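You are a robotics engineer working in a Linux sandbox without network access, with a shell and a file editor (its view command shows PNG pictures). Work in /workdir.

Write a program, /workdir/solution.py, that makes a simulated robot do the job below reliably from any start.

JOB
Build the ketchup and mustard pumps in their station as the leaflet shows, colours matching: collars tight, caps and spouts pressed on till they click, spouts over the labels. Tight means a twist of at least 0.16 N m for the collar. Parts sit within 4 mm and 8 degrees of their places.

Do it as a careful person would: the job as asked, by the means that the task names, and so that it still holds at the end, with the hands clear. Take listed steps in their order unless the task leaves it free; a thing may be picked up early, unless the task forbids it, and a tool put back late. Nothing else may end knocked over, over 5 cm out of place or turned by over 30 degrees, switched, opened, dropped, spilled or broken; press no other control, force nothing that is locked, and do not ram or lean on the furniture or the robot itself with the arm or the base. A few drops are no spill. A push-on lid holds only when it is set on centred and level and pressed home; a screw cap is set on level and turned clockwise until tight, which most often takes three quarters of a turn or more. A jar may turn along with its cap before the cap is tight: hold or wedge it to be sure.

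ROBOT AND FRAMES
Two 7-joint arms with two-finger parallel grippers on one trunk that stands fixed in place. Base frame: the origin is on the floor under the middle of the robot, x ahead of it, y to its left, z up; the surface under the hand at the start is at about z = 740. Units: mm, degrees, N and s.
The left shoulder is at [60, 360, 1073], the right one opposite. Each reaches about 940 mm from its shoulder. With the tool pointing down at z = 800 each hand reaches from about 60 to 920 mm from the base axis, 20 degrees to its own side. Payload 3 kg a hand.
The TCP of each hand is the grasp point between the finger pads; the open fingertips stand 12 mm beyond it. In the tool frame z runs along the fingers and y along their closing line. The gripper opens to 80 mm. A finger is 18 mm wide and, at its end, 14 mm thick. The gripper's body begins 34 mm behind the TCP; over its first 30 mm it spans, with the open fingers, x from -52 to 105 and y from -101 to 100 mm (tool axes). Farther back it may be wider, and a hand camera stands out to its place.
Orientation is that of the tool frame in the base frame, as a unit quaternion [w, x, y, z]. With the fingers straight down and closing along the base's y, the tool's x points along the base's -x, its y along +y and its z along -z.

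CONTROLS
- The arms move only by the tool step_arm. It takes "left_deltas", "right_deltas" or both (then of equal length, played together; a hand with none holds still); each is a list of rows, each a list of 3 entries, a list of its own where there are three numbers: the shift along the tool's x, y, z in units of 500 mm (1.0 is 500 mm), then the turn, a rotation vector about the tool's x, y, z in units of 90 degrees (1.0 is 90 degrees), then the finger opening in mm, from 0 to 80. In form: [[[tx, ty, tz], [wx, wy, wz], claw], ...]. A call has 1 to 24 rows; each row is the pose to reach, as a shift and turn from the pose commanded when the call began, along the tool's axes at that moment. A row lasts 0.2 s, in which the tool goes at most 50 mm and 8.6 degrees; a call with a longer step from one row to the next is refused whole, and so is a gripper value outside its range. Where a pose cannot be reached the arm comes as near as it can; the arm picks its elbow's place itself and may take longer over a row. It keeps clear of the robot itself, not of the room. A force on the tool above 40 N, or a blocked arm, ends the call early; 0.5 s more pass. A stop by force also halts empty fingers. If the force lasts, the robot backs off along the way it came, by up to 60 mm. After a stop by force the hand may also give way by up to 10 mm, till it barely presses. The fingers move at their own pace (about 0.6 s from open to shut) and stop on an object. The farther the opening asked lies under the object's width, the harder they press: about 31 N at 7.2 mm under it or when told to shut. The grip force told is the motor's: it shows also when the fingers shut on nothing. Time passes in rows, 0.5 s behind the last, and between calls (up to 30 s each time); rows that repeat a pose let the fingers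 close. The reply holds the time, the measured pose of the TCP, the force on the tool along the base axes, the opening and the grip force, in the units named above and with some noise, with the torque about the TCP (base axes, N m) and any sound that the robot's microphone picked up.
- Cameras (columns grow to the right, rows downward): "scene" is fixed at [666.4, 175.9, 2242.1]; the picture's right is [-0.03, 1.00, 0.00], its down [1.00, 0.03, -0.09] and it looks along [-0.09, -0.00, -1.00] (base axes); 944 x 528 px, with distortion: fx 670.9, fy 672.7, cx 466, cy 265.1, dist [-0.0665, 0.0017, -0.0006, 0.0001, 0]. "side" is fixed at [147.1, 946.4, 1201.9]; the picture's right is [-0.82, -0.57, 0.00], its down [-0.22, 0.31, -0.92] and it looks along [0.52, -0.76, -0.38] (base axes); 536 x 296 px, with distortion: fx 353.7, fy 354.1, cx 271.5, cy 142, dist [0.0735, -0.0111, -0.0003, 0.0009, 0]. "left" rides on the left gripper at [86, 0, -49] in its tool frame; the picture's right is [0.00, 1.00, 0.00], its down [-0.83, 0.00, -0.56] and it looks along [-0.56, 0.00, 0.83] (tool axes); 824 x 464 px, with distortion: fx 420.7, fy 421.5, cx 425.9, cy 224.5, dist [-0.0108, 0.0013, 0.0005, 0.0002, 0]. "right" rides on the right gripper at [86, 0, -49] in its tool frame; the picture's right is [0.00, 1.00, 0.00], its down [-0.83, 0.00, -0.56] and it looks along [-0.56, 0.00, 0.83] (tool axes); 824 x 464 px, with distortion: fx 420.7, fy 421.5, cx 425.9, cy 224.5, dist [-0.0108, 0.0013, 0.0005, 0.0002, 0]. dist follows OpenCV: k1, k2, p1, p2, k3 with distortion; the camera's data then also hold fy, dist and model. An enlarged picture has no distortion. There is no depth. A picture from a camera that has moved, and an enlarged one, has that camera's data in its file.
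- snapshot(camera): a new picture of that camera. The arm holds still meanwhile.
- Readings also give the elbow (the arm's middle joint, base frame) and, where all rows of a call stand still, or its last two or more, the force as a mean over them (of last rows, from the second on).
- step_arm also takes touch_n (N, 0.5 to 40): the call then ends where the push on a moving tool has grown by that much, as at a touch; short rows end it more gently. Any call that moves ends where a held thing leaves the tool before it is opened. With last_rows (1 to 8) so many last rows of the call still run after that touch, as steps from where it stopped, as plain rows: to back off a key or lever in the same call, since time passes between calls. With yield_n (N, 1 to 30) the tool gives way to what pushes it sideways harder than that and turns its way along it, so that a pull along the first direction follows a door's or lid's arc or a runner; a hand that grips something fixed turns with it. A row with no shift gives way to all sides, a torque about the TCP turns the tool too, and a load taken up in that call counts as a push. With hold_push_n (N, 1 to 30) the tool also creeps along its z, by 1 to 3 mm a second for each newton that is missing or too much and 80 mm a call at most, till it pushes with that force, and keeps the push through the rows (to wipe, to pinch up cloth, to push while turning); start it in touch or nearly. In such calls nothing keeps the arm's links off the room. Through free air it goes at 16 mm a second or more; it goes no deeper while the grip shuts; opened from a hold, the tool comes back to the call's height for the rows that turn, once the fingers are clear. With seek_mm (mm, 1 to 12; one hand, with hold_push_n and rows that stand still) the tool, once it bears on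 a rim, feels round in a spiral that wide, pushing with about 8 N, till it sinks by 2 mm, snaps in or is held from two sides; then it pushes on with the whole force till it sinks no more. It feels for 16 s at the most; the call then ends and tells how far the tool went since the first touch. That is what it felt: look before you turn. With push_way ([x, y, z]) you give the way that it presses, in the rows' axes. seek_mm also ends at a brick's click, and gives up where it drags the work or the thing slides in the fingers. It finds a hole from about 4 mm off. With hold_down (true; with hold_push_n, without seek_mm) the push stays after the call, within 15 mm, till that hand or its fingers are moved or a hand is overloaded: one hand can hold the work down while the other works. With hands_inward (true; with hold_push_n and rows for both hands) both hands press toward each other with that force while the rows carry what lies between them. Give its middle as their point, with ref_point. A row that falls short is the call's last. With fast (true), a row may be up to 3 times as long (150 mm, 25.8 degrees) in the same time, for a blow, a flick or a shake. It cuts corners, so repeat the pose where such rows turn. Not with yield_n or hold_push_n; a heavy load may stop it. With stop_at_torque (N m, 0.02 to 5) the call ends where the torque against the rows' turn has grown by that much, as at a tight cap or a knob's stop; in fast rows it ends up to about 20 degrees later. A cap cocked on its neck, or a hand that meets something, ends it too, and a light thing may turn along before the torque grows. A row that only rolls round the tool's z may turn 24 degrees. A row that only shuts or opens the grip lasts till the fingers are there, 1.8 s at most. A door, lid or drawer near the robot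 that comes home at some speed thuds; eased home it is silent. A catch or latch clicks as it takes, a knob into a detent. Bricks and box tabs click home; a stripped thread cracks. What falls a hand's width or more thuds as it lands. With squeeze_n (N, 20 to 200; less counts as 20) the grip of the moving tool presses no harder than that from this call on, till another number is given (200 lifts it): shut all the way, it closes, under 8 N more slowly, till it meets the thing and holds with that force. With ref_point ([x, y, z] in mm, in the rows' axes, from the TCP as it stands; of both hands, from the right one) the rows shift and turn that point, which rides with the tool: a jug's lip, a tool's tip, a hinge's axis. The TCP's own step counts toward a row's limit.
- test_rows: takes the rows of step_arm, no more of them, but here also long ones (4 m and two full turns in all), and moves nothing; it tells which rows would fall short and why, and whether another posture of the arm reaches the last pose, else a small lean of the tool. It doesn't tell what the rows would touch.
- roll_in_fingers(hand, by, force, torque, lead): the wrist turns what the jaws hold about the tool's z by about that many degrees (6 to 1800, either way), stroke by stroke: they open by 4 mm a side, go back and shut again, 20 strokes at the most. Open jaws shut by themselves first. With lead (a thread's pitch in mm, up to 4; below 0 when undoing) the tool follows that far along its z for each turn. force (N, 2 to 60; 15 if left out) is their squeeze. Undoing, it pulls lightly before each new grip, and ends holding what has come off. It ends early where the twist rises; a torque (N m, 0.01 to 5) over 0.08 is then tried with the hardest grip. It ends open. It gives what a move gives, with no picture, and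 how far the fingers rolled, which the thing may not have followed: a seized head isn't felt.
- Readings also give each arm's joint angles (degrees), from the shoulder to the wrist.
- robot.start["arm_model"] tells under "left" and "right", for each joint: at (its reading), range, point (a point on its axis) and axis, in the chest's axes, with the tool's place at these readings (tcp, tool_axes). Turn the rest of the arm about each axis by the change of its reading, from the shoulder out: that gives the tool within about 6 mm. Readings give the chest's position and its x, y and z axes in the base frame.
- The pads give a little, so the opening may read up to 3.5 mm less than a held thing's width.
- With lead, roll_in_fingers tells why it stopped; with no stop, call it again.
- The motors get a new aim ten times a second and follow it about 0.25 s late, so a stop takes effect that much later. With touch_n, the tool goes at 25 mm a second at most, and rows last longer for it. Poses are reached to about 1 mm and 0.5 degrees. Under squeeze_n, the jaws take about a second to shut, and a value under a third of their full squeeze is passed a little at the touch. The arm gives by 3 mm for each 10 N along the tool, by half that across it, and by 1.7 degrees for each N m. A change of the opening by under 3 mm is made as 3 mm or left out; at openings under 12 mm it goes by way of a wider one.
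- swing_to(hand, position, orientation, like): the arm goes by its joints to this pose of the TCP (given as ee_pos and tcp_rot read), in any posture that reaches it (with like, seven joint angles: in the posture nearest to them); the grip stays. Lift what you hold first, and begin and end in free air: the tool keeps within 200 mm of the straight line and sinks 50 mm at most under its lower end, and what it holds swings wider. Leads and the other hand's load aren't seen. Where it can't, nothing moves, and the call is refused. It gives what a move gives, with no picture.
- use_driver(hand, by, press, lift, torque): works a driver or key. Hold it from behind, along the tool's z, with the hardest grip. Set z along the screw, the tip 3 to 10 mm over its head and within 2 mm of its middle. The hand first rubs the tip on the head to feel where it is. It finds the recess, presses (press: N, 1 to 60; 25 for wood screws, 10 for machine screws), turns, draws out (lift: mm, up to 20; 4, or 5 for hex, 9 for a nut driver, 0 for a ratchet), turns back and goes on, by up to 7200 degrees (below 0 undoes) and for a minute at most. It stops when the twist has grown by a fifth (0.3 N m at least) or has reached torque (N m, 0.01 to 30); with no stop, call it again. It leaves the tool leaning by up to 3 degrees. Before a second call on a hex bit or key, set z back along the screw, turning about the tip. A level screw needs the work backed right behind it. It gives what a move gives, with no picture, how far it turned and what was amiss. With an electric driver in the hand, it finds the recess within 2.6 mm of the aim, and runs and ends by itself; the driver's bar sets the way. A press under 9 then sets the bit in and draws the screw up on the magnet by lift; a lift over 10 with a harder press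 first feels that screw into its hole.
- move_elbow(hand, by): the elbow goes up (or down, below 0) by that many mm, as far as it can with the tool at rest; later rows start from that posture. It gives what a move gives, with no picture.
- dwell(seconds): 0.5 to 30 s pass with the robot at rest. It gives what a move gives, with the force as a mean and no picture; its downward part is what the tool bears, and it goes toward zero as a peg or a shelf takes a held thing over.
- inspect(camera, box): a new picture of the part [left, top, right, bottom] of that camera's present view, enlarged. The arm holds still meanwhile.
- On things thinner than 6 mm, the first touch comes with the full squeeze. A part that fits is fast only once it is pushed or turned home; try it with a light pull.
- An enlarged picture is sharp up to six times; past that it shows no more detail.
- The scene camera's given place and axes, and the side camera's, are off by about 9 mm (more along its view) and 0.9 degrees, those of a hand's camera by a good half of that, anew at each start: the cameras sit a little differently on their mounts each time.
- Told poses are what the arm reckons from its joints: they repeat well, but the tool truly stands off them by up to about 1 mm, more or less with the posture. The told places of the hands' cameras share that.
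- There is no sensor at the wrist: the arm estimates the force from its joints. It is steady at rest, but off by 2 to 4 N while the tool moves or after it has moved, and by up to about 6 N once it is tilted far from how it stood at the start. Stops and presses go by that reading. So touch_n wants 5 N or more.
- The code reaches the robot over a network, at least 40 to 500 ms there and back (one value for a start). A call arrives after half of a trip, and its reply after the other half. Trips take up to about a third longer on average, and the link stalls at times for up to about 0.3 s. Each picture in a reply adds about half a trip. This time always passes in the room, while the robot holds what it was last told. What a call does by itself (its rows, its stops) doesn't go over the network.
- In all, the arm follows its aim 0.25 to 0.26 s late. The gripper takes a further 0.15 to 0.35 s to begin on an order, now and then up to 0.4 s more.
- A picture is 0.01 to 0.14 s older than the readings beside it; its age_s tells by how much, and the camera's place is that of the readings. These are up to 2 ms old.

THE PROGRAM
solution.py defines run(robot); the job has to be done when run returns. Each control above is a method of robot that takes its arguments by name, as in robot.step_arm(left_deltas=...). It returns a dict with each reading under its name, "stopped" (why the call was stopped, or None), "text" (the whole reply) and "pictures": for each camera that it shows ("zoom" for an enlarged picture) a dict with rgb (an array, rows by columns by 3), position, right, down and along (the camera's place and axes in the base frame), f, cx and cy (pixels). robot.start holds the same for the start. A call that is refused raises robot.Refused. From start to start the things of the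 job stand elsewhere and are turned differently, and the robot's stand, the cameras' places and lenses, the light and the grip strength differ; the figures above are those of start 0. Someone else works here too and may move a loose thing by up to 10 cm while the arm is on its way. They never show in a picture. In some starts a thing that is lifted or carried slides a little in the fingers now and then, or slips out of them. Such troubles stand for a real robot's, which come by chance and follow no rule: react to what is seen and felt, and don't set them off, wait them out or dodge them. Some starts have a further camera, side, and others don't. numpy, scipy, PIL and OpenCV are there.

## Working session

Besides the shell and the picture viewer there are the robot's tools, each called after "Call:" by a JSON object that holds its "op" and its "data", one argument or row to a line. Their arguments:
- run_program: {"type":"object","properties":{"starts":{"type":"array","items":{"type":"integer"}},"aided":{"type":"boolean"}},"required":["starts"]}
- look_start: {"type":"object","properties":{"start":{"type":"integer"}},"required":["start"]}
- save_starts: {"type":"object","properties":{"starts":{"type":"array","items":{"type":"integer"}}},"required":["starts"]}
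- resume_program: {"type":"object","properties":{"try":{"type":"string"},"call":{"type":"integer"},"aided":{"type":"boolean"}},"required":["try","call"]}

Start 0 reads:
time: 0.0
left_ee_pos: [472.6, 205.6, 1070.6]
left_tcp_rot: [-0.001, 0.0, 1.0, 0.0]
left_force: [0.0, 0.0, 0.0]
left_ft_torque: [0.0, 0.0, 0.0]
left_finger_gap: 80.0
left_finger_force: 0.1
left_joint angles: [11.7, -18.5, 8.3, 138.4, 3.0, 60.1, 18.1]
left_elbow: [35.0, 353.0, 1398.9]
right_ee_pos: [636.9, -157.7, 1080.0]
right_tcp_rot: [0.0, 0.0, 1.0, 0.0]
right_force: [0.0, 0.0, 0.0]
right_ft_torque: [0.0, 0.0, 0.0]
right_finger_gap: 80.0
right_finger_force: 0.0
right_joint angles: [14.9, 10.7, 4.8, 103.5, -1.0, 66.0, 20.0]
right_elbow: [193.1, -318.0, 1367.9]
chest position: [-0.0, 0.0, 1073.0]
chest axes: [[1.0, -0.0004, 0.0], [0.0004, 1.0, 0.0], [0.0, 0.0, 1.0]]
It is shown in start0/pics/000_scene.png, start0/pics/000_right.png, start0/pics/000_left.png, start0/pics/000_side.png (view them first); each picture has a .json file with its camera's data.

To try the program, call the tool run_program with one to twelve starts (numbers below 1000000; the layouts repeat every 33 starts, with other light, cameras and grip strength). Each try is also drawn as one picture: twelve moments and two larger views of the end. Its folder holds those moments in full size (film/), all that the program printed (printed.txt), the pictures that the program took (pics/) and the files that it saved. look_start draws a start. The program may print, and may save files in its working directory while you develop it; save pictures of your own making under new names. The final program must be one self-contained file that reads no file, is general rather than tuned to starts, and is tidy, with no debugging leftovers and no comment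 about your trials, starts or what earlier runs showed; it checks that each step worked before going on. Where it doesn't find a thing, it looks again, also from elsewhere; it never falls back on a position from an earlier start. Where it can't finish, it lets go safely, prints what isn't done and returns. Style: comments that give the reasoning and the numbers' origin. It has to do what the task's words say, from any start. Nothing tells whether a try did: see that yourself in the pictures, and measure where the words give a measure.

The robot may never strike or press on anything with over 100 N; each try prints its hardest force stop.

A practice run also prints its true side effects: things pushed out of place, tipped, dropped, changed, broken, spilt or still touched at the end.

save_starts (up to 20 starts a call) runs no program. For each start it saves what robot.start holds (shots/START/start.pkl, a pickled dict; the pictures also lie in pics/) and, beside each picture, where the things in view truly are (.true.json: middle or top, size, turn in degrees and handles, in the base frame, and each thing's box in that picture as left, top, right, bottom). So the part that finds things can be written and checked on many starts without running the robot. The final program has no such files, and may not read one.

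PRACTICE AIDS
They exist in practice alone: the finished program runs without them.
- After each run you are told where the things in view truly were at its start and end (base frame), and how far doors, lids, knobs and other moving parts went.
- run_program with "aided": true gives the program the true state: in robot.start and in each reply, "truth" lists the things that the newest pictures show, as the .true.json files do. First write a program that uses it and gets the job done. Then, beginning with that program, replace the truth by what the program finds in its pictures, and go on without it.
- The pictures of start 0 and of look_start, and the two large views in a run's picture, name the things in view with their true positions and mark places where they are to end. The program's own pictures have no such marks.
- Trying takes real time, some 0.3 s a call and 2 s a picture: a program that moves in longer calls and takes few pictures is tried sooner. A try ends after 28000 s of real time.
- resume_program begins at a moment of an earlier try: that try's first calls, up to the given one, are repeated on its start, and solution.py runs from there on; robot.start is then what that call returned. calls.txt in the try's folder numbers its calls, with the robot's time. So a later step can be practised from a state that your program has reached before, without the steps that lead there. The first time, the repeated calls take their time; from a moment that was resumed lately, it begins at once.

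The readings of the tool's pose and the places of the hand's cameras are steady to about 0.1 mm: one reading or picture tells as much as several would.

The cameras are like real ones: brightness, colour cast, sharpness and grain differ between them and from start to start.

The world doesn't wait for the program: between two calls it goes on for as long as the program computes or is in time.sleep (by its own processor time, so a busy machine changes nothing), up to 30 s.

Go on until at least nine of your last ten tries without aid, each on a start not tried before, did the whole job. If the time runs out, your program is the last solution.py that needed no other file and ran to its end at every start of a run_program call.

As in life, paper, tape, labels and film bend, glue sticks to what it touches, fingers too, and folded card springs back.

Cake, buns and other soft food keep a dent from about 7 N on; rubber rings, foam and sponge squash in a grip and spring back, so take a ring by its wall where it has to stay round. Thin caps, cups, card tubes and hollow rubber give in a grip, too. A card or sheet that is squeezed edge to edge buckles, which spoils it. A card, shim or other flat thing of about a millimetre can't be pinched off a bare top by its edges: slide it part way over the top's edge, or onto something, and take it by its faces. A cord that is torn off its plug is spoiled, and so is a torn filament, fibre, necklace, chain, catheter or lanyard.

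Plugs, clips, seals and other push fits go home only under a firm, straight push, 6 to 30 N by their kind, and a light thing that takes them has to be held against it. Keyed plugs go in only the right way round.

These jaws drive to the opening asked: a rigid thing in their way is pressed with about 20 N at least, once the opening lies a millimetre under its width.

```bash
cd /workdir; ls -laR . | head -50; cat start0/pics/*.json; nproc; free -g; python3 -c "import cv2, scipy, numpy, sys; print(cv2.__version__, scipy.__version__, numpy.__version__, sys.version)"
```

```text
.:
total 16
drwxr-xr-x  4 agent agent 4096 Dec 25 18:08 .
drwxr-xr-x 22 root  root  4096 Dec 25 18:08 ..
drwxr-xr-x  2 agent agent 4096 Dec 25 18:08 pics
drwxr-xr-x  3 agent agent 4096 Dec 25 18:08 start0

./pics:
total 8
drwxr-xr-x 2 agent agent 4096 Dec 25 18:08 .
drwxr-xr-x 4 agent agent 4096 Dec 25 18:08 ..

./start0:
total 12
drwxr-xr-x 3 agent agent 4096 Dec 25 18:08 .
drwxr-xr-x 4 agent agent 4096 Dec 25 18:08 ..
drwxr-xr-x 2 agent agent 4096 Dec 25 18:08 pics

./start0/pics:
total 1904
drwxr-xr-x 2 agent agent   4096 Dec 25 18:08 .
drwxr-xr-x 3 agent agent   4096 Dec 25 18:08 ..
-rw-r--r-- 1 agent agent    270 Jan  1  1970 000_left.json
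-rw-r--r-- 1 agent agent 566533 Jan  1  1970 000_left.png
-rw-r--r-- 1 agent agent    272 Jan  1  1970 000_right.json
-rw-r--r-- 1 agent agent 418284 Jan  1  1970 000_right.png
-rw-r--r-- 1 agent agent    274 Jan  1  1970 000_scene.json
-rw-r--r-- 1 agent agent 718479 Jan  1  1970 000_scene.png
-rw-r--r-- 1 agent agent    275 Jan  1  1970 000_side.json
-rw-r--r-- 1 agent agent 211515 Jan  1  1970 000_side.png
{"position": [387.5, 205.5, 1119.1], "right": [-0.0015, 1.0, 0.001], "down": [0.8275, 0.0007, 0.5615], "along": [0.5615, 0.0016, -0.8275], "f": 420.7, "cx": 425.9, "cy": 224.5, "fy": 421.5, "dist": [-0.0108, 0.0013, 0.0005, 0.0002, 0], "model": "radial", "age_s": 0.027}{"position": [550.5, -157.0, 1128.8], "right": [-0.0004, 1.0, 0.0005], "down": [0.8268, 0.0001, 0.5625], "along": [0.5625, 0.0006, -0.8268], "f": 420.7, "cx": 425.9, "cy": 224.5, "fy": 421.5, "dist": [-0.0108, 0.0013, 0.0005, 0.0002, 0], "model": "radial", "age_s": 0.038}{"position": [666.4, 175.9, 2242.1], "right": [-0.027, 0.9996, 0.0], "down": [0.9959, 0.0269, -0.0867], "along": [-0.0867, -0.0023, -0.9962], "f": 670.9, "cx": 466.0, "cy": 265.1, "fy": 672.7, "dist": [-0.0665, 0.0017, -0.0006, 0.0001, 0], "model": "radial", "age_s": 0.121}{"position": [147.1, 946.4, 1201.9], "right": [-0.8232, -0.5678, 0.0], "down": [-0.2165, 0.3138, -0.9245], "along": [0.5249, -0.761, -0.3812], "f": 353.7, "cx": 271.5, "cy": 142.0, "fy": 354.1, "dist": [0.0735, -0.0111, -0.0003, 0.0009, 0], "model": "radial", "age_s": 0.122}2
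               total        used        free      shared  buff/cache   available
Mem:               3           0           3           0           0           3
Swap:              0           0           0
4.12.0 1.16.1 2.3.5 3.13.15 (main, Aug  5 2026, 12:25:43) [GCC 15.3.0]
```

View /workdir/start0/pics/000_scene.png

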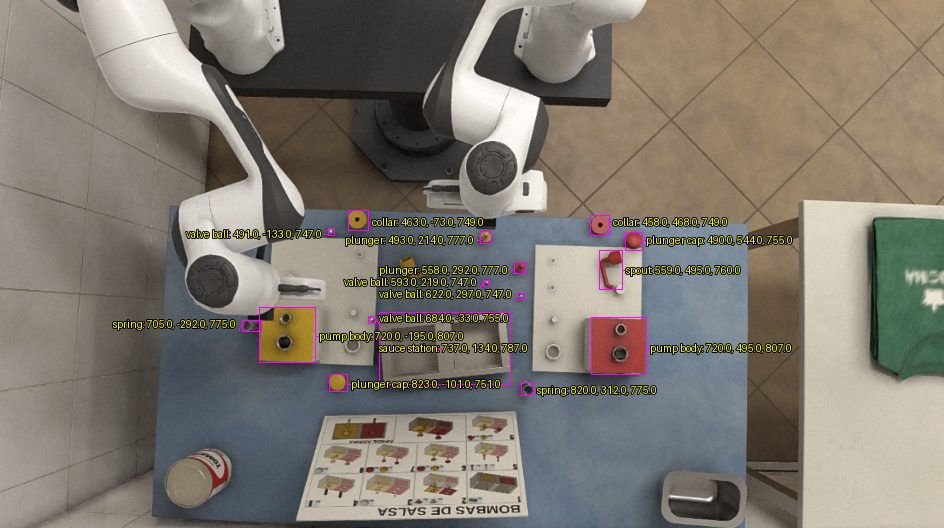

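View /workdir/start0/pics/000_right.png

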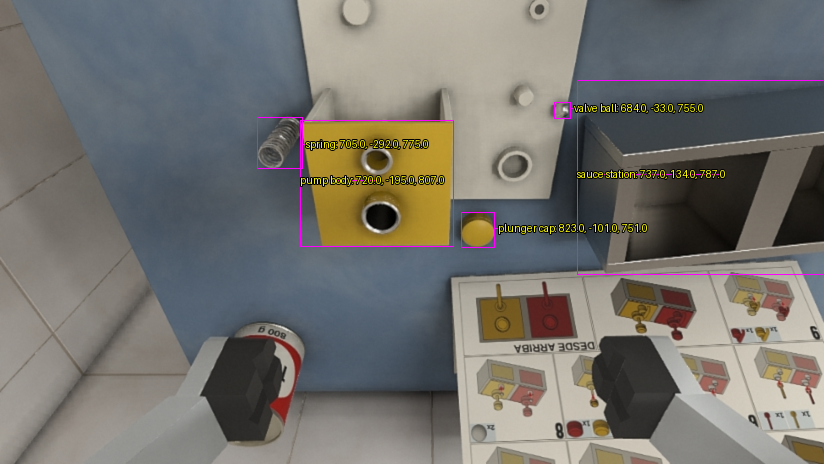

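View /workdir/start0/pics/000_left.png

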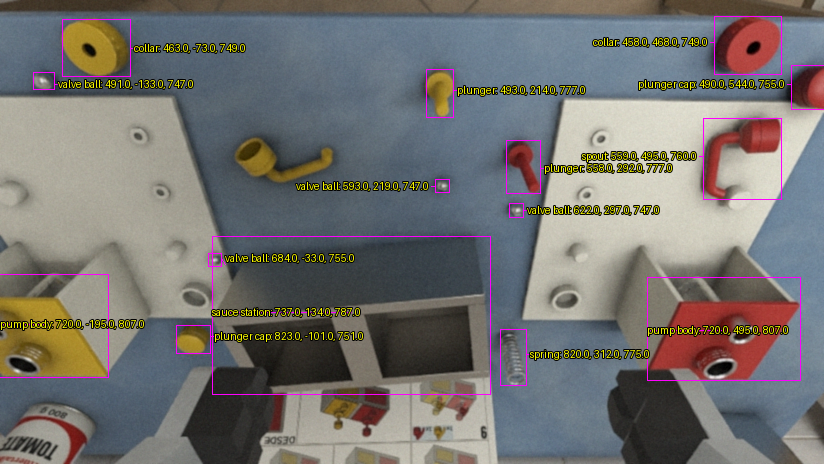

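View /workdir/start0/pics/000_side.png

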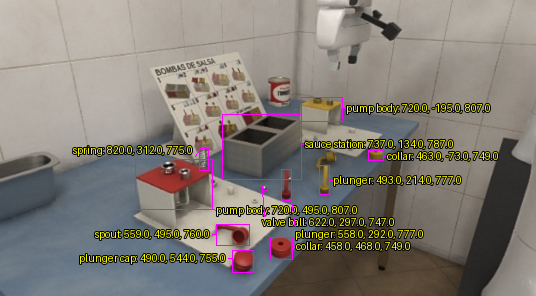

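Call:
{"op": "save_starts", "data": {
  "starts": [0,1,2,3,4,5,6,7,8,9,10,11,12,13,14,15,16,17,18,19]
}}

```text
shots/0: start.pkl, pics/000_scene.true.json, pics/000_right.true.json, pics/000_left.true.json, pics/000_side.true.json
shots/1: start.pkl, pics/000_scene.true.json, pics/000_right.true.json, pics/000_left.true.json, pics/000_side.true.json
shots/2: start.pkl, pics/000_scene.true.json, pics/000_right.true.json, pics/000_left.true.json, pics/000_side.true.json
shots/3: start.pkl, pics/000_scene.true.json, pics/000_right.true.json, pics/000_left.true.json, pics/000_side.true.json
shots/4: start.pkl, pics/000_scene.true.json, pics/000_right.true.json, pics/000_left.true.json, pics/000_side.true.json
shots/5: start.pkl, pics/000_scene.true.json, pics/000_right.true.json, pics/000_left.true.json, pics/000_side.true.json
shots/6: start.pkl, pics/000_scene.true.json, pics/000_right.true.json, pics/000_left.true.json, pics/000_side.true.json
shots/7: start.pkl, pics/000_scene.true.json, pics/000_right.true.json, pics/000_left.true.json, pics/000_side.true.json
shots/8: start.pkl, pics/000_scene.true.json, pics/000_right.true.json, pics/000_left.true.json, pics/000_side.true.json
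shots/9: start.pkl, pics/000_scene.true.json, pics/000_right.true.json, pics/000_left.true.json, pics/000_side.true.json
shots/10: start.pkl, pics/000_scene.true.json, pics/000_right.true.json, pics/000_left.true.json, pics/000_side.true.json
shots/11: start.pkl, pics/000_scene.true.json, pics/000_right.true.json, pics/000_left.true.json, pics/000_side.true.json
shots/12: start.pkl, pics/000_scene.true.json, pics/000_right.true.json, pics/000_left.true.json, pics/000_side.true.json
shots/13: start.pkl, pics/000_scene.true.json, pics/000_right.true.json, pics/000_left.true.json, pics/000_side.true.json
shots/14: start.pkl, pics/000_scene.true.json, pics/000_right.true.json, pics/000_left.true.json, pics/000_side.true.json
shots/15: start.pkl, pics/000_scene.true.json, pics/000_right.true.json, pics/000_left.true.json, pics/000_side.true.json
shots/16: start.pkl, pics/000_scene.true.json, pics/000_right.true.json, pics/000_left.true.json, pics/000_side.true.json
shots/17: start.pkl, pics/000_scene.true.json, pics/000_right.true.json, pics/000_left.true.json, pics/000_side.true.json
shots/18: start.pkl, pics/000_scene.true.json, pics/000_right.true.json, pics/000_left.true.json, pics/000_side.true.json
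shots/19: start.pkl, pics/000_scene.true.json, pics/000_right.true.json, pics/000_left.true.json, pics/000_side.true.json
```

Call:
{"op": "save_starts", "data": {
  "starts": [20,21,22,23,24,25,26,27,28,29,30,31,32]
}}

```text
shots/20: start.pkl, pics/000_scene.true.json, pics/000_right.true.json, pics/000_left.true.json, pics/000_side.true.json
shots/21: start.pkl, pics/000_scene.true.json, pics/000_right.true.json, pics/000_left.true.json, pics/000_side.true.json
shots/22: start.pkl, pics/000_scene.true.json, pics/000_right.true.json, pics/000_left.true.json, pics/000_side.true.json
shots/23: start.pkl, pics/000_scene.true.json, pics/000_right.true.json, pics/000_left.true.json, pics/000_side.true.json
shots/24: start.pkl, pics/000_scene.true.json, pics/000_right.true.json, pics/000_left.true.json, pics/000_side.true.json
shots/25: start.pkl, pics/000_scene.true.json, pics/000_right.true.json, pics/000_left.true.json, pics/000_side.true.json
shots/26: start.pkl, pics/000_scene.true.json, pics/000_right.true.json, pics/000_left.true.json, pics/000_side.true.json
shots/27: start.pkl, pics/000_scene.true.json, pics/000_right.true.json, pics/000_left.true.json, pics/000_side.true.json
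shots/28: start.pkl, pics/000_scene.true.json, pics/000_right.true.json, pics/000_left.true.json, pics/000_side.true.json
shots/29: start.pkl, pics/000_scene.true.json, pics/000_right.true.json, pics/000_left.true.json, pics/000_side.true.json
shots/30: start.pkl, pics/000_scene.true.json, pics/000_right.true.json, pics/000_left.true.json, pics/000_side.true.json
shots/31: start.pkl, pics/000_scene.true.json, pics/000_right.true.json, pics/000_left.true.json, pics/000_side.true.json
shots/32: start.pkl, pics/000_scene.true.json, pics/000_right.true.json, pics/000_left.true.json, pics/000_side.true.json
```

```bash
cd /workdir; ls -R shots/0; cat shots/0/pics/000_scene.true.json; echo; cat shots/0/pics/000_left.true.json; python3 -c "
import pickle
d=pickle.load(open('shots/0/start.pkl','rb'))
for k,v in d.items():
    if k=='pictures':
        for c,p in v.items(): print(c,{a:(b if a!='rgb' else b.shape) for a,b in p.items()})
    else: print(k,':',v)
"
```

```text
shots/0:
pics
start.pkl

shots/0/pics:
000_left.json
000_left.png
000_left.true.json
000_right.json
000_right.png
000_right.true.json
000_scene.json
000_scene.png
000_scene.true.json
000_side.json
000_side.png
000_side.true.json
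{"time_s": 0.0, "things": [{"name": "sauce station", "centre": [737.0, 134.0, 787.0], "size": [264.0, 124.0, 95.0], "yaw": 97.0, "tilt": 0, "foot_top_z": [740.0, 835.0], "box": [379, 312, 510, 384]}, {"name": "pump body", "centre": [720.0, 495.0, 807.0], "size": [112.0, 112.0, 103.0], "yaw": -90.0, "tilt": 0, "foot_top_z": [756.0, 859.0], "box": [591, 317, 646, 374]}, {"name": "valve ball", "centre": [622.0, 297.0, 747.0], "size": [14.0, 14.0, 14.0], "yaw": 29.0, "tilt": 0, "foot_top_z": [740.0, 754.0], "box": [518, 293, 524, 299]}, {"name": "valve ball", "centre": [593.0, 219.0, 747.0], "size": [14.0, 14.0, 14.0], "yaw": -143.0, "tilt": 0, "foot_top_z": [740.0, 754.0], "box": [483, 280, 489, 286]}, {"name": "spring", "centre": [820.0, 312.0, 775.0], "size": [22.0, 21.0, 70.0], "yaw": 97.0, "tilt": 0, "foot_top_z": [740.0, 810.0], "box": [521, 382, 533, 395]}, {"name": "plunger", "centre": [558.0, 292.0, 777.0], "size": [24.0, 24.0, 75.0], "yaw": -62.0, "tilt": 0, "foot_top_z": [740.0, 815.0], "box": [514, 262, 525, 273]}, {"name": "pump body", "centre": [720.0, -195.0, 807.0], "size": [112.0, 112.0, 103.0], "yaw": -90.0, "tilt": 0, "foot_top_z": [756.0, 859.0], "box": [259, 307, 315, 362]}, {"name": "valve ball", "centre": [491.0, -133.0, 747.0], "size": [14.0, 14.0, 14.0], "yaw": -25.0, "tilt": 0, "foot_top_z": [740.0, 754.0], "box": [328, 228, 334, 235]}, {"name": "valve ball", "centre": [684.0, -33.0, 755.0], "size": [14.0, 14.0, 14.0], "yaw": 113.0, "tilt": 76, "foot_top_z": [746.0, 764.0], "box": [368, 316, 375, 323]}, {"name": "spring", "centre": [705.0, -292.0, 775.0], "size": [22.0, 21.0, 70.0], "yaw": -152.0, "tilt": 0, "foot_top_z": [740.0, 810.0], "box": [242, 320, 261, 331]}, {"name": "plunger", "centre": [493.0, 214.0, 777.0], "size": [24.0, 24.0, 75.0], "yaw":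 24.0, "tilt": 0, "foot_top_z": [740.0, 815.0], "box": [480, 231, 491, 243]}, {"name": "collar", "centre": [458.0, 468.0, 749.0], "size": [42.0, 42.0, 18.0], "yaw": -54.0, "tilt": 0, "foot_top_z": [740.0, 758.0], "box": [590, 215, 609, 235]}, {"name": "plunger cap", "centre": [490.0, 544.0, 755.0], "size": [36.0, 36.0, 22.0], "yaw": -1.0, "tilt": 15, "foot_top_z": [740.0, 771.0], "box": [625, 232, 642, 250]}, {"name": "spout", "centre": [559.0, 495.0, 760.0], "size": [30.0, 81.0, 51.0], "yaw": -74.0, "tilt": 111, "foot_top_z": [736.0, 783.0], "box": [599, 250, 622, 289]}, {"name": "collar", "centre": [463.0, -73.0, 749.0], "size": [42.0, 42.0, 18.0], "yaw": 79.0, "tilt": 0, "foot_top_z": [740.0, 758.0], "box": [348, 210, 368, 230]}, {"name": "plunger cap", "centre": [823.0, -101.0, 751.0], "size": [36.0, 36.0, 22.0], "yaw": 60.0, "tilt": 0, "foot_top_z": [740.0, 762.0], "box": [329, 374, 347, 391]}]}
{"time_s": 0.0, "things": [{"name": "sauce station", "centre": [737.0, 134.0, 787.0], "size": [264.0, 124.0, 95.0], "yaw": 97.0, "tilt": 0, "foot_top_z": [740.0, 835.0], "box": [212, 236, 490, 394]}, {"name": "pump body", "centre": [720.0, 495.0, 807.0], "size": [112.0, 112.0, 103.0], "yaw": -90.0, "tilt": 0, "foot_top_z": [756.0, 859.0], "box": [647, 277, 800, 380]}, {"name": "valve ball", "centre": [622.0, 297.0, 747.0], "size": [14.0, 14.0, 14.0], "yaw": 29.0, "tilt": 0, "foot_top_z": [740.0, 754.0], "box": [509, 203, 523, 217]}, {"name": "valve ball", "centre": [593.0, 219.0, 747.0], "size": [14.0, 14.0, 14.0], "yaw": -143.0, "tilt": 0, "foot_top_z": [740.0, 754.0], "box": [435, 179, 449, 192]}, {"name": "spring", "centre": [820.0, 312.0, 775.0], "size": [22.0, 21.0, 70.0], "yaw": 97.0, "tilt": 0, "foot_top_z": [740.0, 810.0], "box": [500, 329, 526, 385]}, {"name": "plunger",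 "centre": [558.0, 292.0, 777.0], "size": [24.0, 24.0, 75.0], "yaw": -62.0, "tilt": 0, "foot_top_z": [740.0, 815.0], "box": [506, 140, 540, 193]}, {"name": "pump body", "centre": [720.0, -195.0, 807.0], "size": [112.0, 112.0, 103.0], "yaw": -90.0, "tilt": 0, "foot_top_z": [756.0, 859.0], "box": [-7, 274, 108, 377]}, {"name": "valve ball", "centre": [491.0, -133.0, 747.0], "size": [14.0, 14.0, 14.0], "yaw": -25.0, "tilt": 0, "foot_top_z": [740.0, 754.0], "box": [33, 72, 54, 89]}, {"name": "valve ball", "centre": [684.0, -33.0, 755.0], "size": [14.0, 14.0, 14.0], "yaw": 113.0, "tilt": 76, "foot_top_z": [746.0, 764.0], "box": [208, 253, 221, 266]}, {"name": "spring", "centre": [705.0, -292.0, 775.0], "size": [22.0, 21.0, 70.0], "yaw": -152.0, "tilt": 0, "foot_top_z": [740.0, 810.0]}, {"name": "plunger", "centre": [493.0, 214.0, 777.0], "size": [24.0, 24.0, 75.0], "yaw": 24.0, "tilt": 0, "foot_top_z": [740.0, 815.0], "box": [426, 69, 453, 117]}, {"name": "collar", "centre": [458.0, 468.0, 749.0], "size": [42.0, 42.0, 18.0], "yaw": -54.0, "tilt": 0, "foot_top_z": [740.0, 758.0], "box": [714, 16, 781, 74]}, {"name": "plunger cap", "centre": [490.0, 544.0, 755.0], "size": [36.0, 36.0, 22.0], "yaw": -1.0, "tilt": 15, "foot_top_z": [740.0, 771.0], "box": [791, 65, 852, 109]}, {"name": "spout", "centre": [559.0, 495.0, 760.0], "size": [30.0, 81.0, 51.0], "yaw": -74.0, "tilt": 111, "foot_top_z": [736.0, 783.0], "box": [703, 118, 781, 199]}, {"name": "collar", "centre": [463.0, -73.0, 749.0], "size": [42.0, 42.0, 18.0], "yaw": 79.0, "tilt": 0, "foot_top_z": [740.0, 758.0], "box": [62, 19, 130, 76]}, {"name": "plunger cap", "centre": [823.0, -101.0, 751.0], "size": [36.0, 36.0, 22.0], "yaw": 60.0, "tilt": 0, "foot_top_z": [740.0, 762.0], "box": [176, 325, 210, 353]}]}stopped : None
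text : time: 0.0
left_ee_pos: [472.6, 205.6, 1070.6]
left_tcp_rot: [-0.001, 0.0, 1.0, 0.0]
left_force: [0.0, 0.0, 0.0]
left_ft_torque: [0.0, 0.0, 0.0]
left_finger_gap: 80.0
left_finger_force: 0.1
left_joint angles: [11.7, -18.5, 8.3, 138.4, 3.0, 60.1, 18.1]
left_elbow: [35.0, 353.0, 1398.9]
right_ee_pos: [636.9, -157.7, 1080.0]
right_tcp_rot: [0.0, 0.0, 1.0, 0.0]
right_force: [0.0, 0.0, 0.0]
right_ft_torque: [0.0, 0.0, 0.0]
right_finger_gap: 80.0
right_finger_force: 0.0
right_joint angles: [14.9, 10.7, 4.8, 103.5, -1.0, 66.0, 20.0]
right_elbow: [193.1, -318.0, 1367.9]
chest position: [-0.0, 0.0, 1073.0]
chest axes: [[1.0, -0.0004, 0.0], [0.0004, 1.0, 0.0], [0.0, 0.0, 1.0]]
time : 0.0
left_ee_pos : [472.6, 205.6, 1070.6]
left_tcp_rot : [-0.001, 0.0, 1.0, 0.0]
left_force : [0.0, 0.0, 0.0]
left_ft_torque : [0.0, 0.0, 0.0]
left_finger_gap : 80.0
left_finger_force : 0.1
left_joint angles : [11.7, -18.5, 8.3, 138.4, 3.0, 60.1, 18.1]
left_elbow : [35.0, 353.0, 1398.9]
right_ee_pos : [636.9, -157.7, 1080.0]
right_tcp_rot : [0.0, 0.0, 1.0, 0.0]
right_force : [0.0, 0.0, 0.0]
right_ft_torque : [0.0, 0.0, 0.0]
right_finger_gap : 80.0
right_finger_force : 0.0
right_joint angles : [14.9, 10.7, 4.8, 103.5, -1.0, 66.0, 20.0]
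right_elbow : [193.1, -318.0, 1367.9]
chest position : [-0.0, 0.0, 1073.0]
chest axes : [[1.0, -0.0004, 0.0], [0.0004, 1.0, 0.0], [0.0, 0.0, 1.0]]
scene {'position': array([ 666.4,  175.9, 2242.1]), 'right': array([-0.027 ,  0.9996,  0.    ]), 'down': array([ 0.9959,  0.0269, -0.0867]), 'along': array([-0.0867, -0.0023, -0.9962]), 'f': 670.9, 'cx': 466.0, 'cy': 265.1, 'fy': 672.7, 'dist': array([-0.0665,  0.0017, -0.0006,  0.0001,  0.    ]), 'model': 'radial', 'age_s': 0.121, 'rgb': (528, 944, 3)}
right {'position': array([ 550.5, -157. , 1128.8]), 'right': array([-4.e-04,  1.e+00,  5.e-04]), 'down': array([8.268e-01, 1.000e-04, 5.625e-01]), 'along': array([ 5.625e-01,  6.000e-04, -8.268e-01]), 'f': 420.7, 'cx': 425.9, 'cy': 224.5, 'fy': 421.5, 'dist': array([-0.0108,  0.0013,  0.0005,  0.0002,  0.    ]), 'model': 'radial', 'age_s': 0.038, 'rgb': (464, 824, 3)}
left {'position': array([ 387.5,  205.5, 1119.1]), 'right': array([-0.0015,  1.    ,  0.001 ]), 'down': array([8.275e-01, 7.000e-04, 5.615e-01]), 'along': array([ 0.5615,  0.0016, -0.8275]), 'f': 420.7, 'cx': 425.9, 'cy': 224.5, 'fy': 421.5, 'dist': array([-0.0108,  0.0013,  0.0005,  0.0002,  0.    ]), 'model': 'radial', 'age_s': 0.027, 'rgb': (464, 824, 3)}
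side {'position': array([ 147.1,  946.4, 1201.9]), 'right': array([-0.8232, -0.5678,  0.    ]), 'down': array([-0.2165,  0.3138, -0.9245]), 'along': array([ 0.5249, -0.761 , -0.3812]), 'f': 353.7, 'cx': 271.5, 'cy': 142.0, 'fy': 354.1, 'dist': array([ 0.0735, -0.0111, -0.0003,  0.0009,  0.    ]), 'model': 'radial', 'age_s': 0.122, 'rgb': (296, 536, 3)}
arm_model : {'left': {'at': [11.71, -18.48, 8.3, 138.36, 3.05, 60.09, 18.11], 'range': [[-164.0, 164.0], [-99.0, 99.0], [-164.0, 164.0], [6.0, 174.0], [-164.0, 164.0], [-33.0, 179.0], [-209.0, 119.0]], 'point': [[60.0, 360.0, 0.0], [60.0, 360.0, 0.0], [-38.1, 380.3, 299.7], [35.3, 353.0, 325.6], [389.2, 232.9, 204.7], [389.2, 232.9, 204.7], [472.7, 205.7, 97.6]], 'axis': [[0.0, 0.0, -1.0], [0.203, 0.9792, 0.0], [0.3104, -0.0643, -0.9484], [0.3349, 0.9411, 0.0458], [-0.8231, 0.2686, 0.5004], [0.31, 0.9507, -0.0003], [0.002, -0.0004, 1.0]], 'slides': [False, False, False, False, False, False, False], 'tcp': [472.5, 205.7, -2.4], 'tool_axes': [[-1.0, -0.0008, 0.002], [-0.0008, 1.0, 0.0004], [-0.002, 0.0004, -1.0]]}, 'right': {'at': [14.85, 10.66, 4.85, 103.46, -0.98, 65.96, 20.02], 'range': [[-164.0, 164.0], [-99.0, 99.0], [-164.0, 164.0], [6.0, 174.0], [-164.0, 164.0], [-33.0, 179.0], [-209.0, 119.0]], 'point': [[60.0, -360.0, 0.0], [60.0, -360.0, 0.0], [116.5, -345.0, 310.5], [192.8, -317.6, 295.3], [554.3, -187.4, 214.0], [554.3, -187.4, 214.0], [636.9, -157.3, 106.9]], 'axis': [[0.0, 0.0, 1.0], [-0.2563, 0.9666, 0.0], [0.1788, 0.0474, 0.9827], [-0.3357, 0.9419, 0.0156], [0.8579, 0.3125, -0.408], [-0.3423, 0.9396, 0.0], [-0.0007, -0.0002, -1.0]], 'slides': [False, False, False, False, False, False, False], 'tcp': [636.9, -157.3, 6.9], 'tool_axes': [[-1.0, 0.0001, 0.0007], [0.0001, 1.0, -0.0002], [-0.0007, -0.0002, -1.0]]}}
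```

```bash
cd /workdir; mkdir -p tmp; cat > mont.py <<'E'
import sys, cv2, numpy as np
def mont(files, out, cols=2, scale=1.0, crop=None):
    ims=[]
    for f in files:
        im=cv2.imread(f) if isinstance(f,str) else f
        if crop: im=im[crop[1]:crop[3],crop[0]:crop[2]]
        im=cv2.resize(im,None,fx=scale,fy=scale,interpolation=cv2.INTER_CUBIC if scale>1 else cv2.INTER_AREA)
        if isinstance(f,str): cv2.putText(im,f[-28:],(3,12),0,0.4,(0,255,255),1)
        ims.append(im)
    h=max(i.shape[0] for i in ims); w=max(i.shape[1] for i in ims)
    rows=(len(ims)+cols-1)//cols
    M=np.zeros((rows*h,cols*w,3),np.uint8)
    for k,i in enumerate(ims):
        M[k//cols*h:k//cols*h+i.shape[0],k%cols*w:k%cols*w+i.shape[1]]=i
    cv2.imwrite(out,M)
if __name__=='__main__':
    mont(sys.argv[4:],sys.argv[1],int(sys.argv[2]),float(sys.argv[3]))
E
python3 mont.py tmp/m1.png 2 1.0 shots/{1,2,3,4,5,6}/pics/000_scene.png
python3 - <<'E'
import json,glob
for s in range(33):
    T={}
    for f in glob.glob(f'shots/{s}/pics/*.true.json'):
        for t in json.load(open(f))['things']:
            T[(t['name'],tuple(t['centre']))]=t
    print('==',s,len(T), len(glob.glob(f'shots/{s}/pics/*.true.json')))
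    if s<6:
      for k in sorted(T): 
        t=T[k];print('  ',t['name'],t['centre'],t['size'],t['yaw'],t['tilt'],t['foot_top_z'], {a:b for a,b in t.items() if a not in('name','centre','size','yaw','tilt','foot_top_z','box')})
E
```

```text
== 0 16 4
   collar [458.0, 468.0, 749.0] [42.0, 42.0, 18.0] -54.0 0 [740.0, 758.0] {}
   collar [463.0, -73.0, 749.0] [42.0, 42.0, 18.0] 79.0 0 [740.0, 758.0] {}
   plunger [493.0, 214.0, 777.0] [24.0, 24.0, 75.0] 24.0 0 [740.0, 815.0] {}
   plunger [558.0, 292.0, 777.0] [24.0, 24.0, 75.0] -62.0 0 [740.0, 815.0] {}
   plunger cap [490.0, 544.0, 755.0] [36.0, 36.0, 22.0] -1.0 15 [740.0, 771.0] {}
   plunger cap [823.0, -101.0, 751.0] [36.0, 36.0, 22.0] 60.0 0 [740.0, 762.0] {}
   pump body [720.0, -195.0, 807.0] [112.0, 112.0, 103.0] -90.0 0 [756.0, 859.0] {}
   pump body [720.0, 495.0, 807.0] [112.0, 112.0, 103.0] -90.0 0 [756.0, 859.0] {}
   sauce station [737.0, 134.0, 787.0] [264.0, 124.0, 95.0] 97.0 0 [740.0, 835.0] {}
   spout [559.0, 495.0, 760.0] [30.0, 81.0, 51.0] -74.0 111 [736.0, 783.0] {}
   spring [705.0, -292.0, 775.0] [22.0, 21.0, 70.0] -152.0 0 [740.0, 810.0] {}
   spring [820.0, 312.0, 775.0] [22.0, 21.0, 70.0] 97.0 0 [740.0, 810.0] {}
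   valve ball [491.0, -133.0, 747.0] [14.0, 14.0, 14.0] -25.0 0 [740.0, 754.0] {}
   valve ball [593.0, 219.0, 747.0] [14.0, 14.0, 14.0] -143.0 0 [740.0, 754.0] {}
   valve ball [622.0, 297.0, 747.0] [14.0, 14.0, 14.0] 29.0 0 [740.0, 754.0] {}
   valve ball [684.0, -33.0, 755.0] [14.0, 14.0, 14.0] 113.0 76 [746.0, 764.0] {}
== 1 16 4
   collar [574.0, 44.0, 749.0] [42.0, 42.0, 18.0] 106.0 0 [740.0, 758.0] {}
   collar [678.0, -195.0, 757.0] [42.0, 42.0, 18.0] -65.0 0 [748.0, 766.0] {}
   plunger [575.0, 352.0, 785.0] [24.0, 24.0, 75.0] -101.0 0 [748.0, 823.0] {}
   plunger [734.0, -206.0, 785.0] [24.0, 24.0, 75.0] 95.0 0 [748.0, 823.0] {}
   plunger cap [479.0, -119.0, 751.0] [36.0, 36.0, 22.0] -2.0 0 [740.0, 762.0] {}
   plunger cap [527.0, 230.0, 756.0] [36.0, 36.0, 22.0] 160.0 19 [738.0, 774.0] {}
   pump body [738.0, -294.0, 807.0] [112.0, 112.0, 103.0] -90.0 0 [756.0, 859.0] {}
   pump body [862.0, 394.0, 783.0] [112.0, 112.0, 103.0] 105.0 71 [714.0, 853.0] {}
   sauce station [697.0, 55.0, 787.0] [264.0, 124.0, 95.0] 96.0 0 [740.0, 835.0] {}
   spout [513.0, 451.0, 760.0] [30.0, 81.0, 51.0] -77.0 111 [736.0, 783.0] {}
   spring [482.0, -72.0, 775.0] [22.0, 21.0, 70.0] 80.0 0 [740.0, 810.0] {}
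   spring [671.0, 222.0, 759.0] [22.0, 21.0, 70.0] 175.0 75 [736.0, 783.0] {}
   valve ball [479.0, 170.0, 747.0] [14.0, 14.0, 14.0] -68.0 0 [740.0, 754.0] {}
   valve ball [497.0, -255.0, 747.0] [14.0, 14.0, 14.0] -161.0 0 [740.0, 754.0] {}
   valve ball [543.0, 172.0, 747.0] [14.0, 14.0, 14.0] -119.0 0 [740.0, 754.0] {}
   valve ball [701.0, -386.0, 747.0] [14.0, 14.0, 14.0] 96.0 0 [740.0, 754.0] {}
== 2 16 4
   collar [627.0, -125.0, 757.0] [42.0, 42.0, 18.0] 107.0 0 [748.0, 766.0] {}
   collar [629.0, 441.0, 757.0] [42.0, 42.0, 18.0] 70.0 0 [748.0, 766.0] {}
   plunger [774.0, -57.0, 777.0] [24.0, 24.0, 75.0] 30.0 0 [740.0, 815.0] {}
   plunger [797.0, 281.0, 785.0] [24.0, 24.0, 75.0] -16.0 0 [748.0, 823.0] {}
   plunger cap [559.0, 211.0, 751.0] [36.0, 36.0, 22.0] 13.0 0 [740.0, 762.0] {}
   plunger cap [676.0, -358.0, 757.0] [36.0, 36.0, 22.0] -171.0 26 [738.0, 776.0] {}
   pump body [630.0, 553.0, 780.0] [112.0, 112.0, 103.0] 10.0 61 [701.0, 858.0] {}
   pump body [856.0, -277.0, 797.0] [112.0, 112.0, 103.0] -90.0 14 [733.0, 862.0] {}
   sauce station [742.0, 133.0, 787.0] [264.0, 124.0, 95.0] 151.0 0 [740.0, 835.0] {}
   spout [529.0, 489.0, 751.0] [30.0, 81.0, 51.0] 110.0 91 [729.0, 772.0] {}
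   spring [514.0, -237.0, 751.0] [22.0, 21.0, 70.0] -88.0 90 [735.0, 766.0] {}
   spring [589.0, 378.0, 783.0] [22.0, 21.0, 70.0] -19.0 0 [748.0, 818.0] {}
   valve ball [537.0, 97.0, 747.0] [14.0, 14.0, 14.0] -66.0 0 [740.0, 754.0] {}
   valve ball [674.0, -39.0, 747.0] [14.0, 14.0, 14.0] -77.0 0 [740.0, 754.0] {}
   valve ball [813.0, -5.0, 747.0] [14.0, 14.0, 14.0] -174.0 97 [737.0, 757.0] {}
   valve ball [860.0, 549.0, 747.0] [14.0, 14.0, 14.0] 88.0 0 [740.0, 754.0] {}
== 3 16 4
   collar [525.0, 251.0, 749.0] [42.0, 42.0, 18.0] -174.0 0 [740.0, 758.0] {}
   collar [807.0, -47.0, 749.0] [42.0, 42.0, 18.0] 141.0 0 [740.0, 758.0] {}
   plunger [770.0, 162.0, 777.0] [24.0, 24.0, 75.0] -110.0 0 [740.0, 815.0] {}
   plunger [807.0, 33.0, 777.0] [24.0, 24.0, 75.0] -97.0 0 [740.0, 815.0] {}
   plunger cap [594.0, 389.0, 759.0] [36.0, 36.0, 22.0] -149.0 0 [748.0, 770.0] {}
   plunger cap [634.0, -106.0, 756.0] [36.0, 36.0, 22.0] -16.0 22 [738.0, 775.0] {}
   pump body [784.0, -288.0, 807.0] [112.0, 112.0, 103.0] -91.0 0 [756.0, 859.0] {}
   pump body [798.0, 464.0, 807.0] [112.0, 112.0, 103.0] -95.0 0 [756.0, 859.0] {}
   sauce station [656.0, 104.0, 787.0] [264.0, 124.0, 95.0] -89.0 0 [740.0, 835.0] {}
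   spout [707.0, 529.0, 754.0] [30.0, 81.0, 51.0] -137.0 94 [738.0, 771.0] {}
   spring [757.0, 243.0, 775.0] [22.0, 21.0, 70.0] -45.0 0 [740.0, 810.0] {}
   spring [874.0, 17.0, 775.0] [22.0, 21.0, 70.0] 112.0 0 [740.0, 810.0] {}
   valve ball [527.0, 202.0, 747.0] [14.0, 14.0, 14.0] -9.0 0 [740.0, 754.0] {}
   valve ball [563.0, -56.0, 747.0] [14.0, 14.0, 14.0] -9.0 0 [740.0, 754.0] {}
   valve ball [752.0, -84.0, 747.0] [14.0, 14.0, 14.0] -106.0 0 [740.0, 754.0] {}
   valve ball [855.0, 209.0, 747.0] [14.0, 14.0, 14.0] -27.0 0 [740.0, 754.0] {}
== 4 16 4
   collar [497.0, -110.0, 749.0] [42.0, 42.0, 18.0] -69.0 0 [740.0, 758.0] {}
   collar [657.0, 193.0, 757.0] [42.0, 42.0, 18.0] 165.0 0 [748.0, 766.0] {}
   plunger [486.0, -172.0, 777.0] [24.0, 24.0, 75.0] 47.0 0 [740.0, 815.0] {}
   plunger [762.0, -42.0, 777.0] [24.0, 24.0, 75.0] 87.0 0 [740.0, 815.0] {}
   plunger cap [471.0, -283.0, 751.0] [36.0, 36.0, 22.0] 120.0 0 [740.0, 762.0] {}
   plunger cap [732.0, 51.0, 751.0] [36.0, 36.0, 22.0] 9.0 0 [740.0, 762.0] {}
   pump body [720.0, -345.0, 807.0] [112.0, 112.0, 103.0] -90.0 0 [756.0, 859.0] {}
   pump body [773.0, 119.0, 783.0] [112.0, 112.0, 103.0] -13.0 71 [714.0, 853.0] {}
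   sauce station [626.0, -5.0, 787.0] [264.0, 124.0, 95.0] -88.0 0 [740.0, 835.0] {}
   spout [560.0, 444.0, 755.0] [30.0, 81.0, 51.0] 7.0 112 [727.0, 784.0] {}
   spring [791.0, 440.0, 775.0] [22.0, 21.0, 70.0] 47.0 0 [740.0, 810.0] {}
   spring [830.0, -217.0, 775.0] [22.0, 21.0, 70.0] -8.0 0 [740.0, 810.0] {}
   valve ball [482.0, 27.0, 747.0] [14.0, 14.0, 14.0] -63.0 0 [740.0, 754.0] {}
   valve ball [747.0, -98.0, 747.0] [14.0, 14.0, 14.0] -109.0 0 [740.0, 754.0] {}
   valve ball [789.0, -86.0, 747.0] [14.0, 14.0, 14.0] 4.0 0 [740.0, 754.0] {}
   valve ball [885.0, 278.0, 747.0] [14.0, 14.0, 14.0] 73.0 0 [740.0, 754.0] {}
== 5 16 4
   collar [573.0, 243.0, 757.0] [42.0, 42.0, 18.0] 146.0 0 [748.0, 766.0] {}
   collar [827.0, -419.0, 749.0] [42.0, 42.0, 18.0] 75.0 0 [740.0, 758.0] {}
   plunger [732.0, -424.0, 785.0] [24.0, 24.0, 75.0] 145.0 0 [748.0, 823.0] {}
   plunger [809.0, 117.0, 749.0] [24.0, 24.0, 75.0] -2.0 97 [733.0, 765.0] {}
   plunger cap [491.0, -387.0, 759.0] [36.0, 36.0, 22.0] -59.0 0 [748.0, 770.0] {}
   plunger cap [612.0, 411.0, 756.0] [36.0, 36.0, 22.0] 113.0 19 [738.0, 773.0] {}
   pump body [550.0, -318.0, 785.0] [112.0, 112.0, 103.0] 22.0 63 [712.0, 858.0] {}
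   pump body [748.0, 344.0, 807.0] [112.0, 112.0, 103.0] -84.0 0 [756.0, 859.0] {}
   sauce station [626.0, -9.0, 787.0] [264.0, 124.0, 95.0] 176.0 0 [740.0, 835.0] {}
   spout [558.0, 330.0, 760.0] [30.0, 81.0, 51.0] -118.0 111 [736.0, 783.0] {}
   spring [747.0, 251.0, 783.0] [22.0, 21.0, 70.0] -112.0 0 [748.0, 818.0] {}
   spring [759.0, -275.0, 783.0] [22.0, 21.0, 70.0] 111.0 0 [748.0, 818.0] {}
   valve ball [505.0, 94.0, 747.0] [14.0, 14.0, 14.0] -9.0 0 [740.0, 754.0] {}
   valve ball [537.0, 99.0, 747.0] [14.0, 14.0, 14.0] 89.0 0 [740.0, 754.0] {}
   valve ball [571.0, -183.0, 747.0] [14.0, 14.0, 14.0] 49.0 0 [740.0, 754.0] {}
   valve ball [643.0, -508.0, 747.0] [14.0, 14.0, 14.0] 167.0 0 [740.0, 754.0] {}
== 6 16 4
== 7 16 4
== 8 16 4
== 9 16 4
== 10 16 4
== 11 16 4
== 12 16 4
== 13 16 4
== 14 16 4
== 15 16 4
== 16 16 4
== 17 16 4
== 18 16 4
== 19 16 4
== 20 16 4
== 21 16 4
== 22 16 4
== 23 16 4
== 24 16 4
== 25 16 4
== 26 16 4
== 27 16 4
== 28 16 4
== 29 16 4
== 30 16 4
== 31 16 4
== 32 16 4
```

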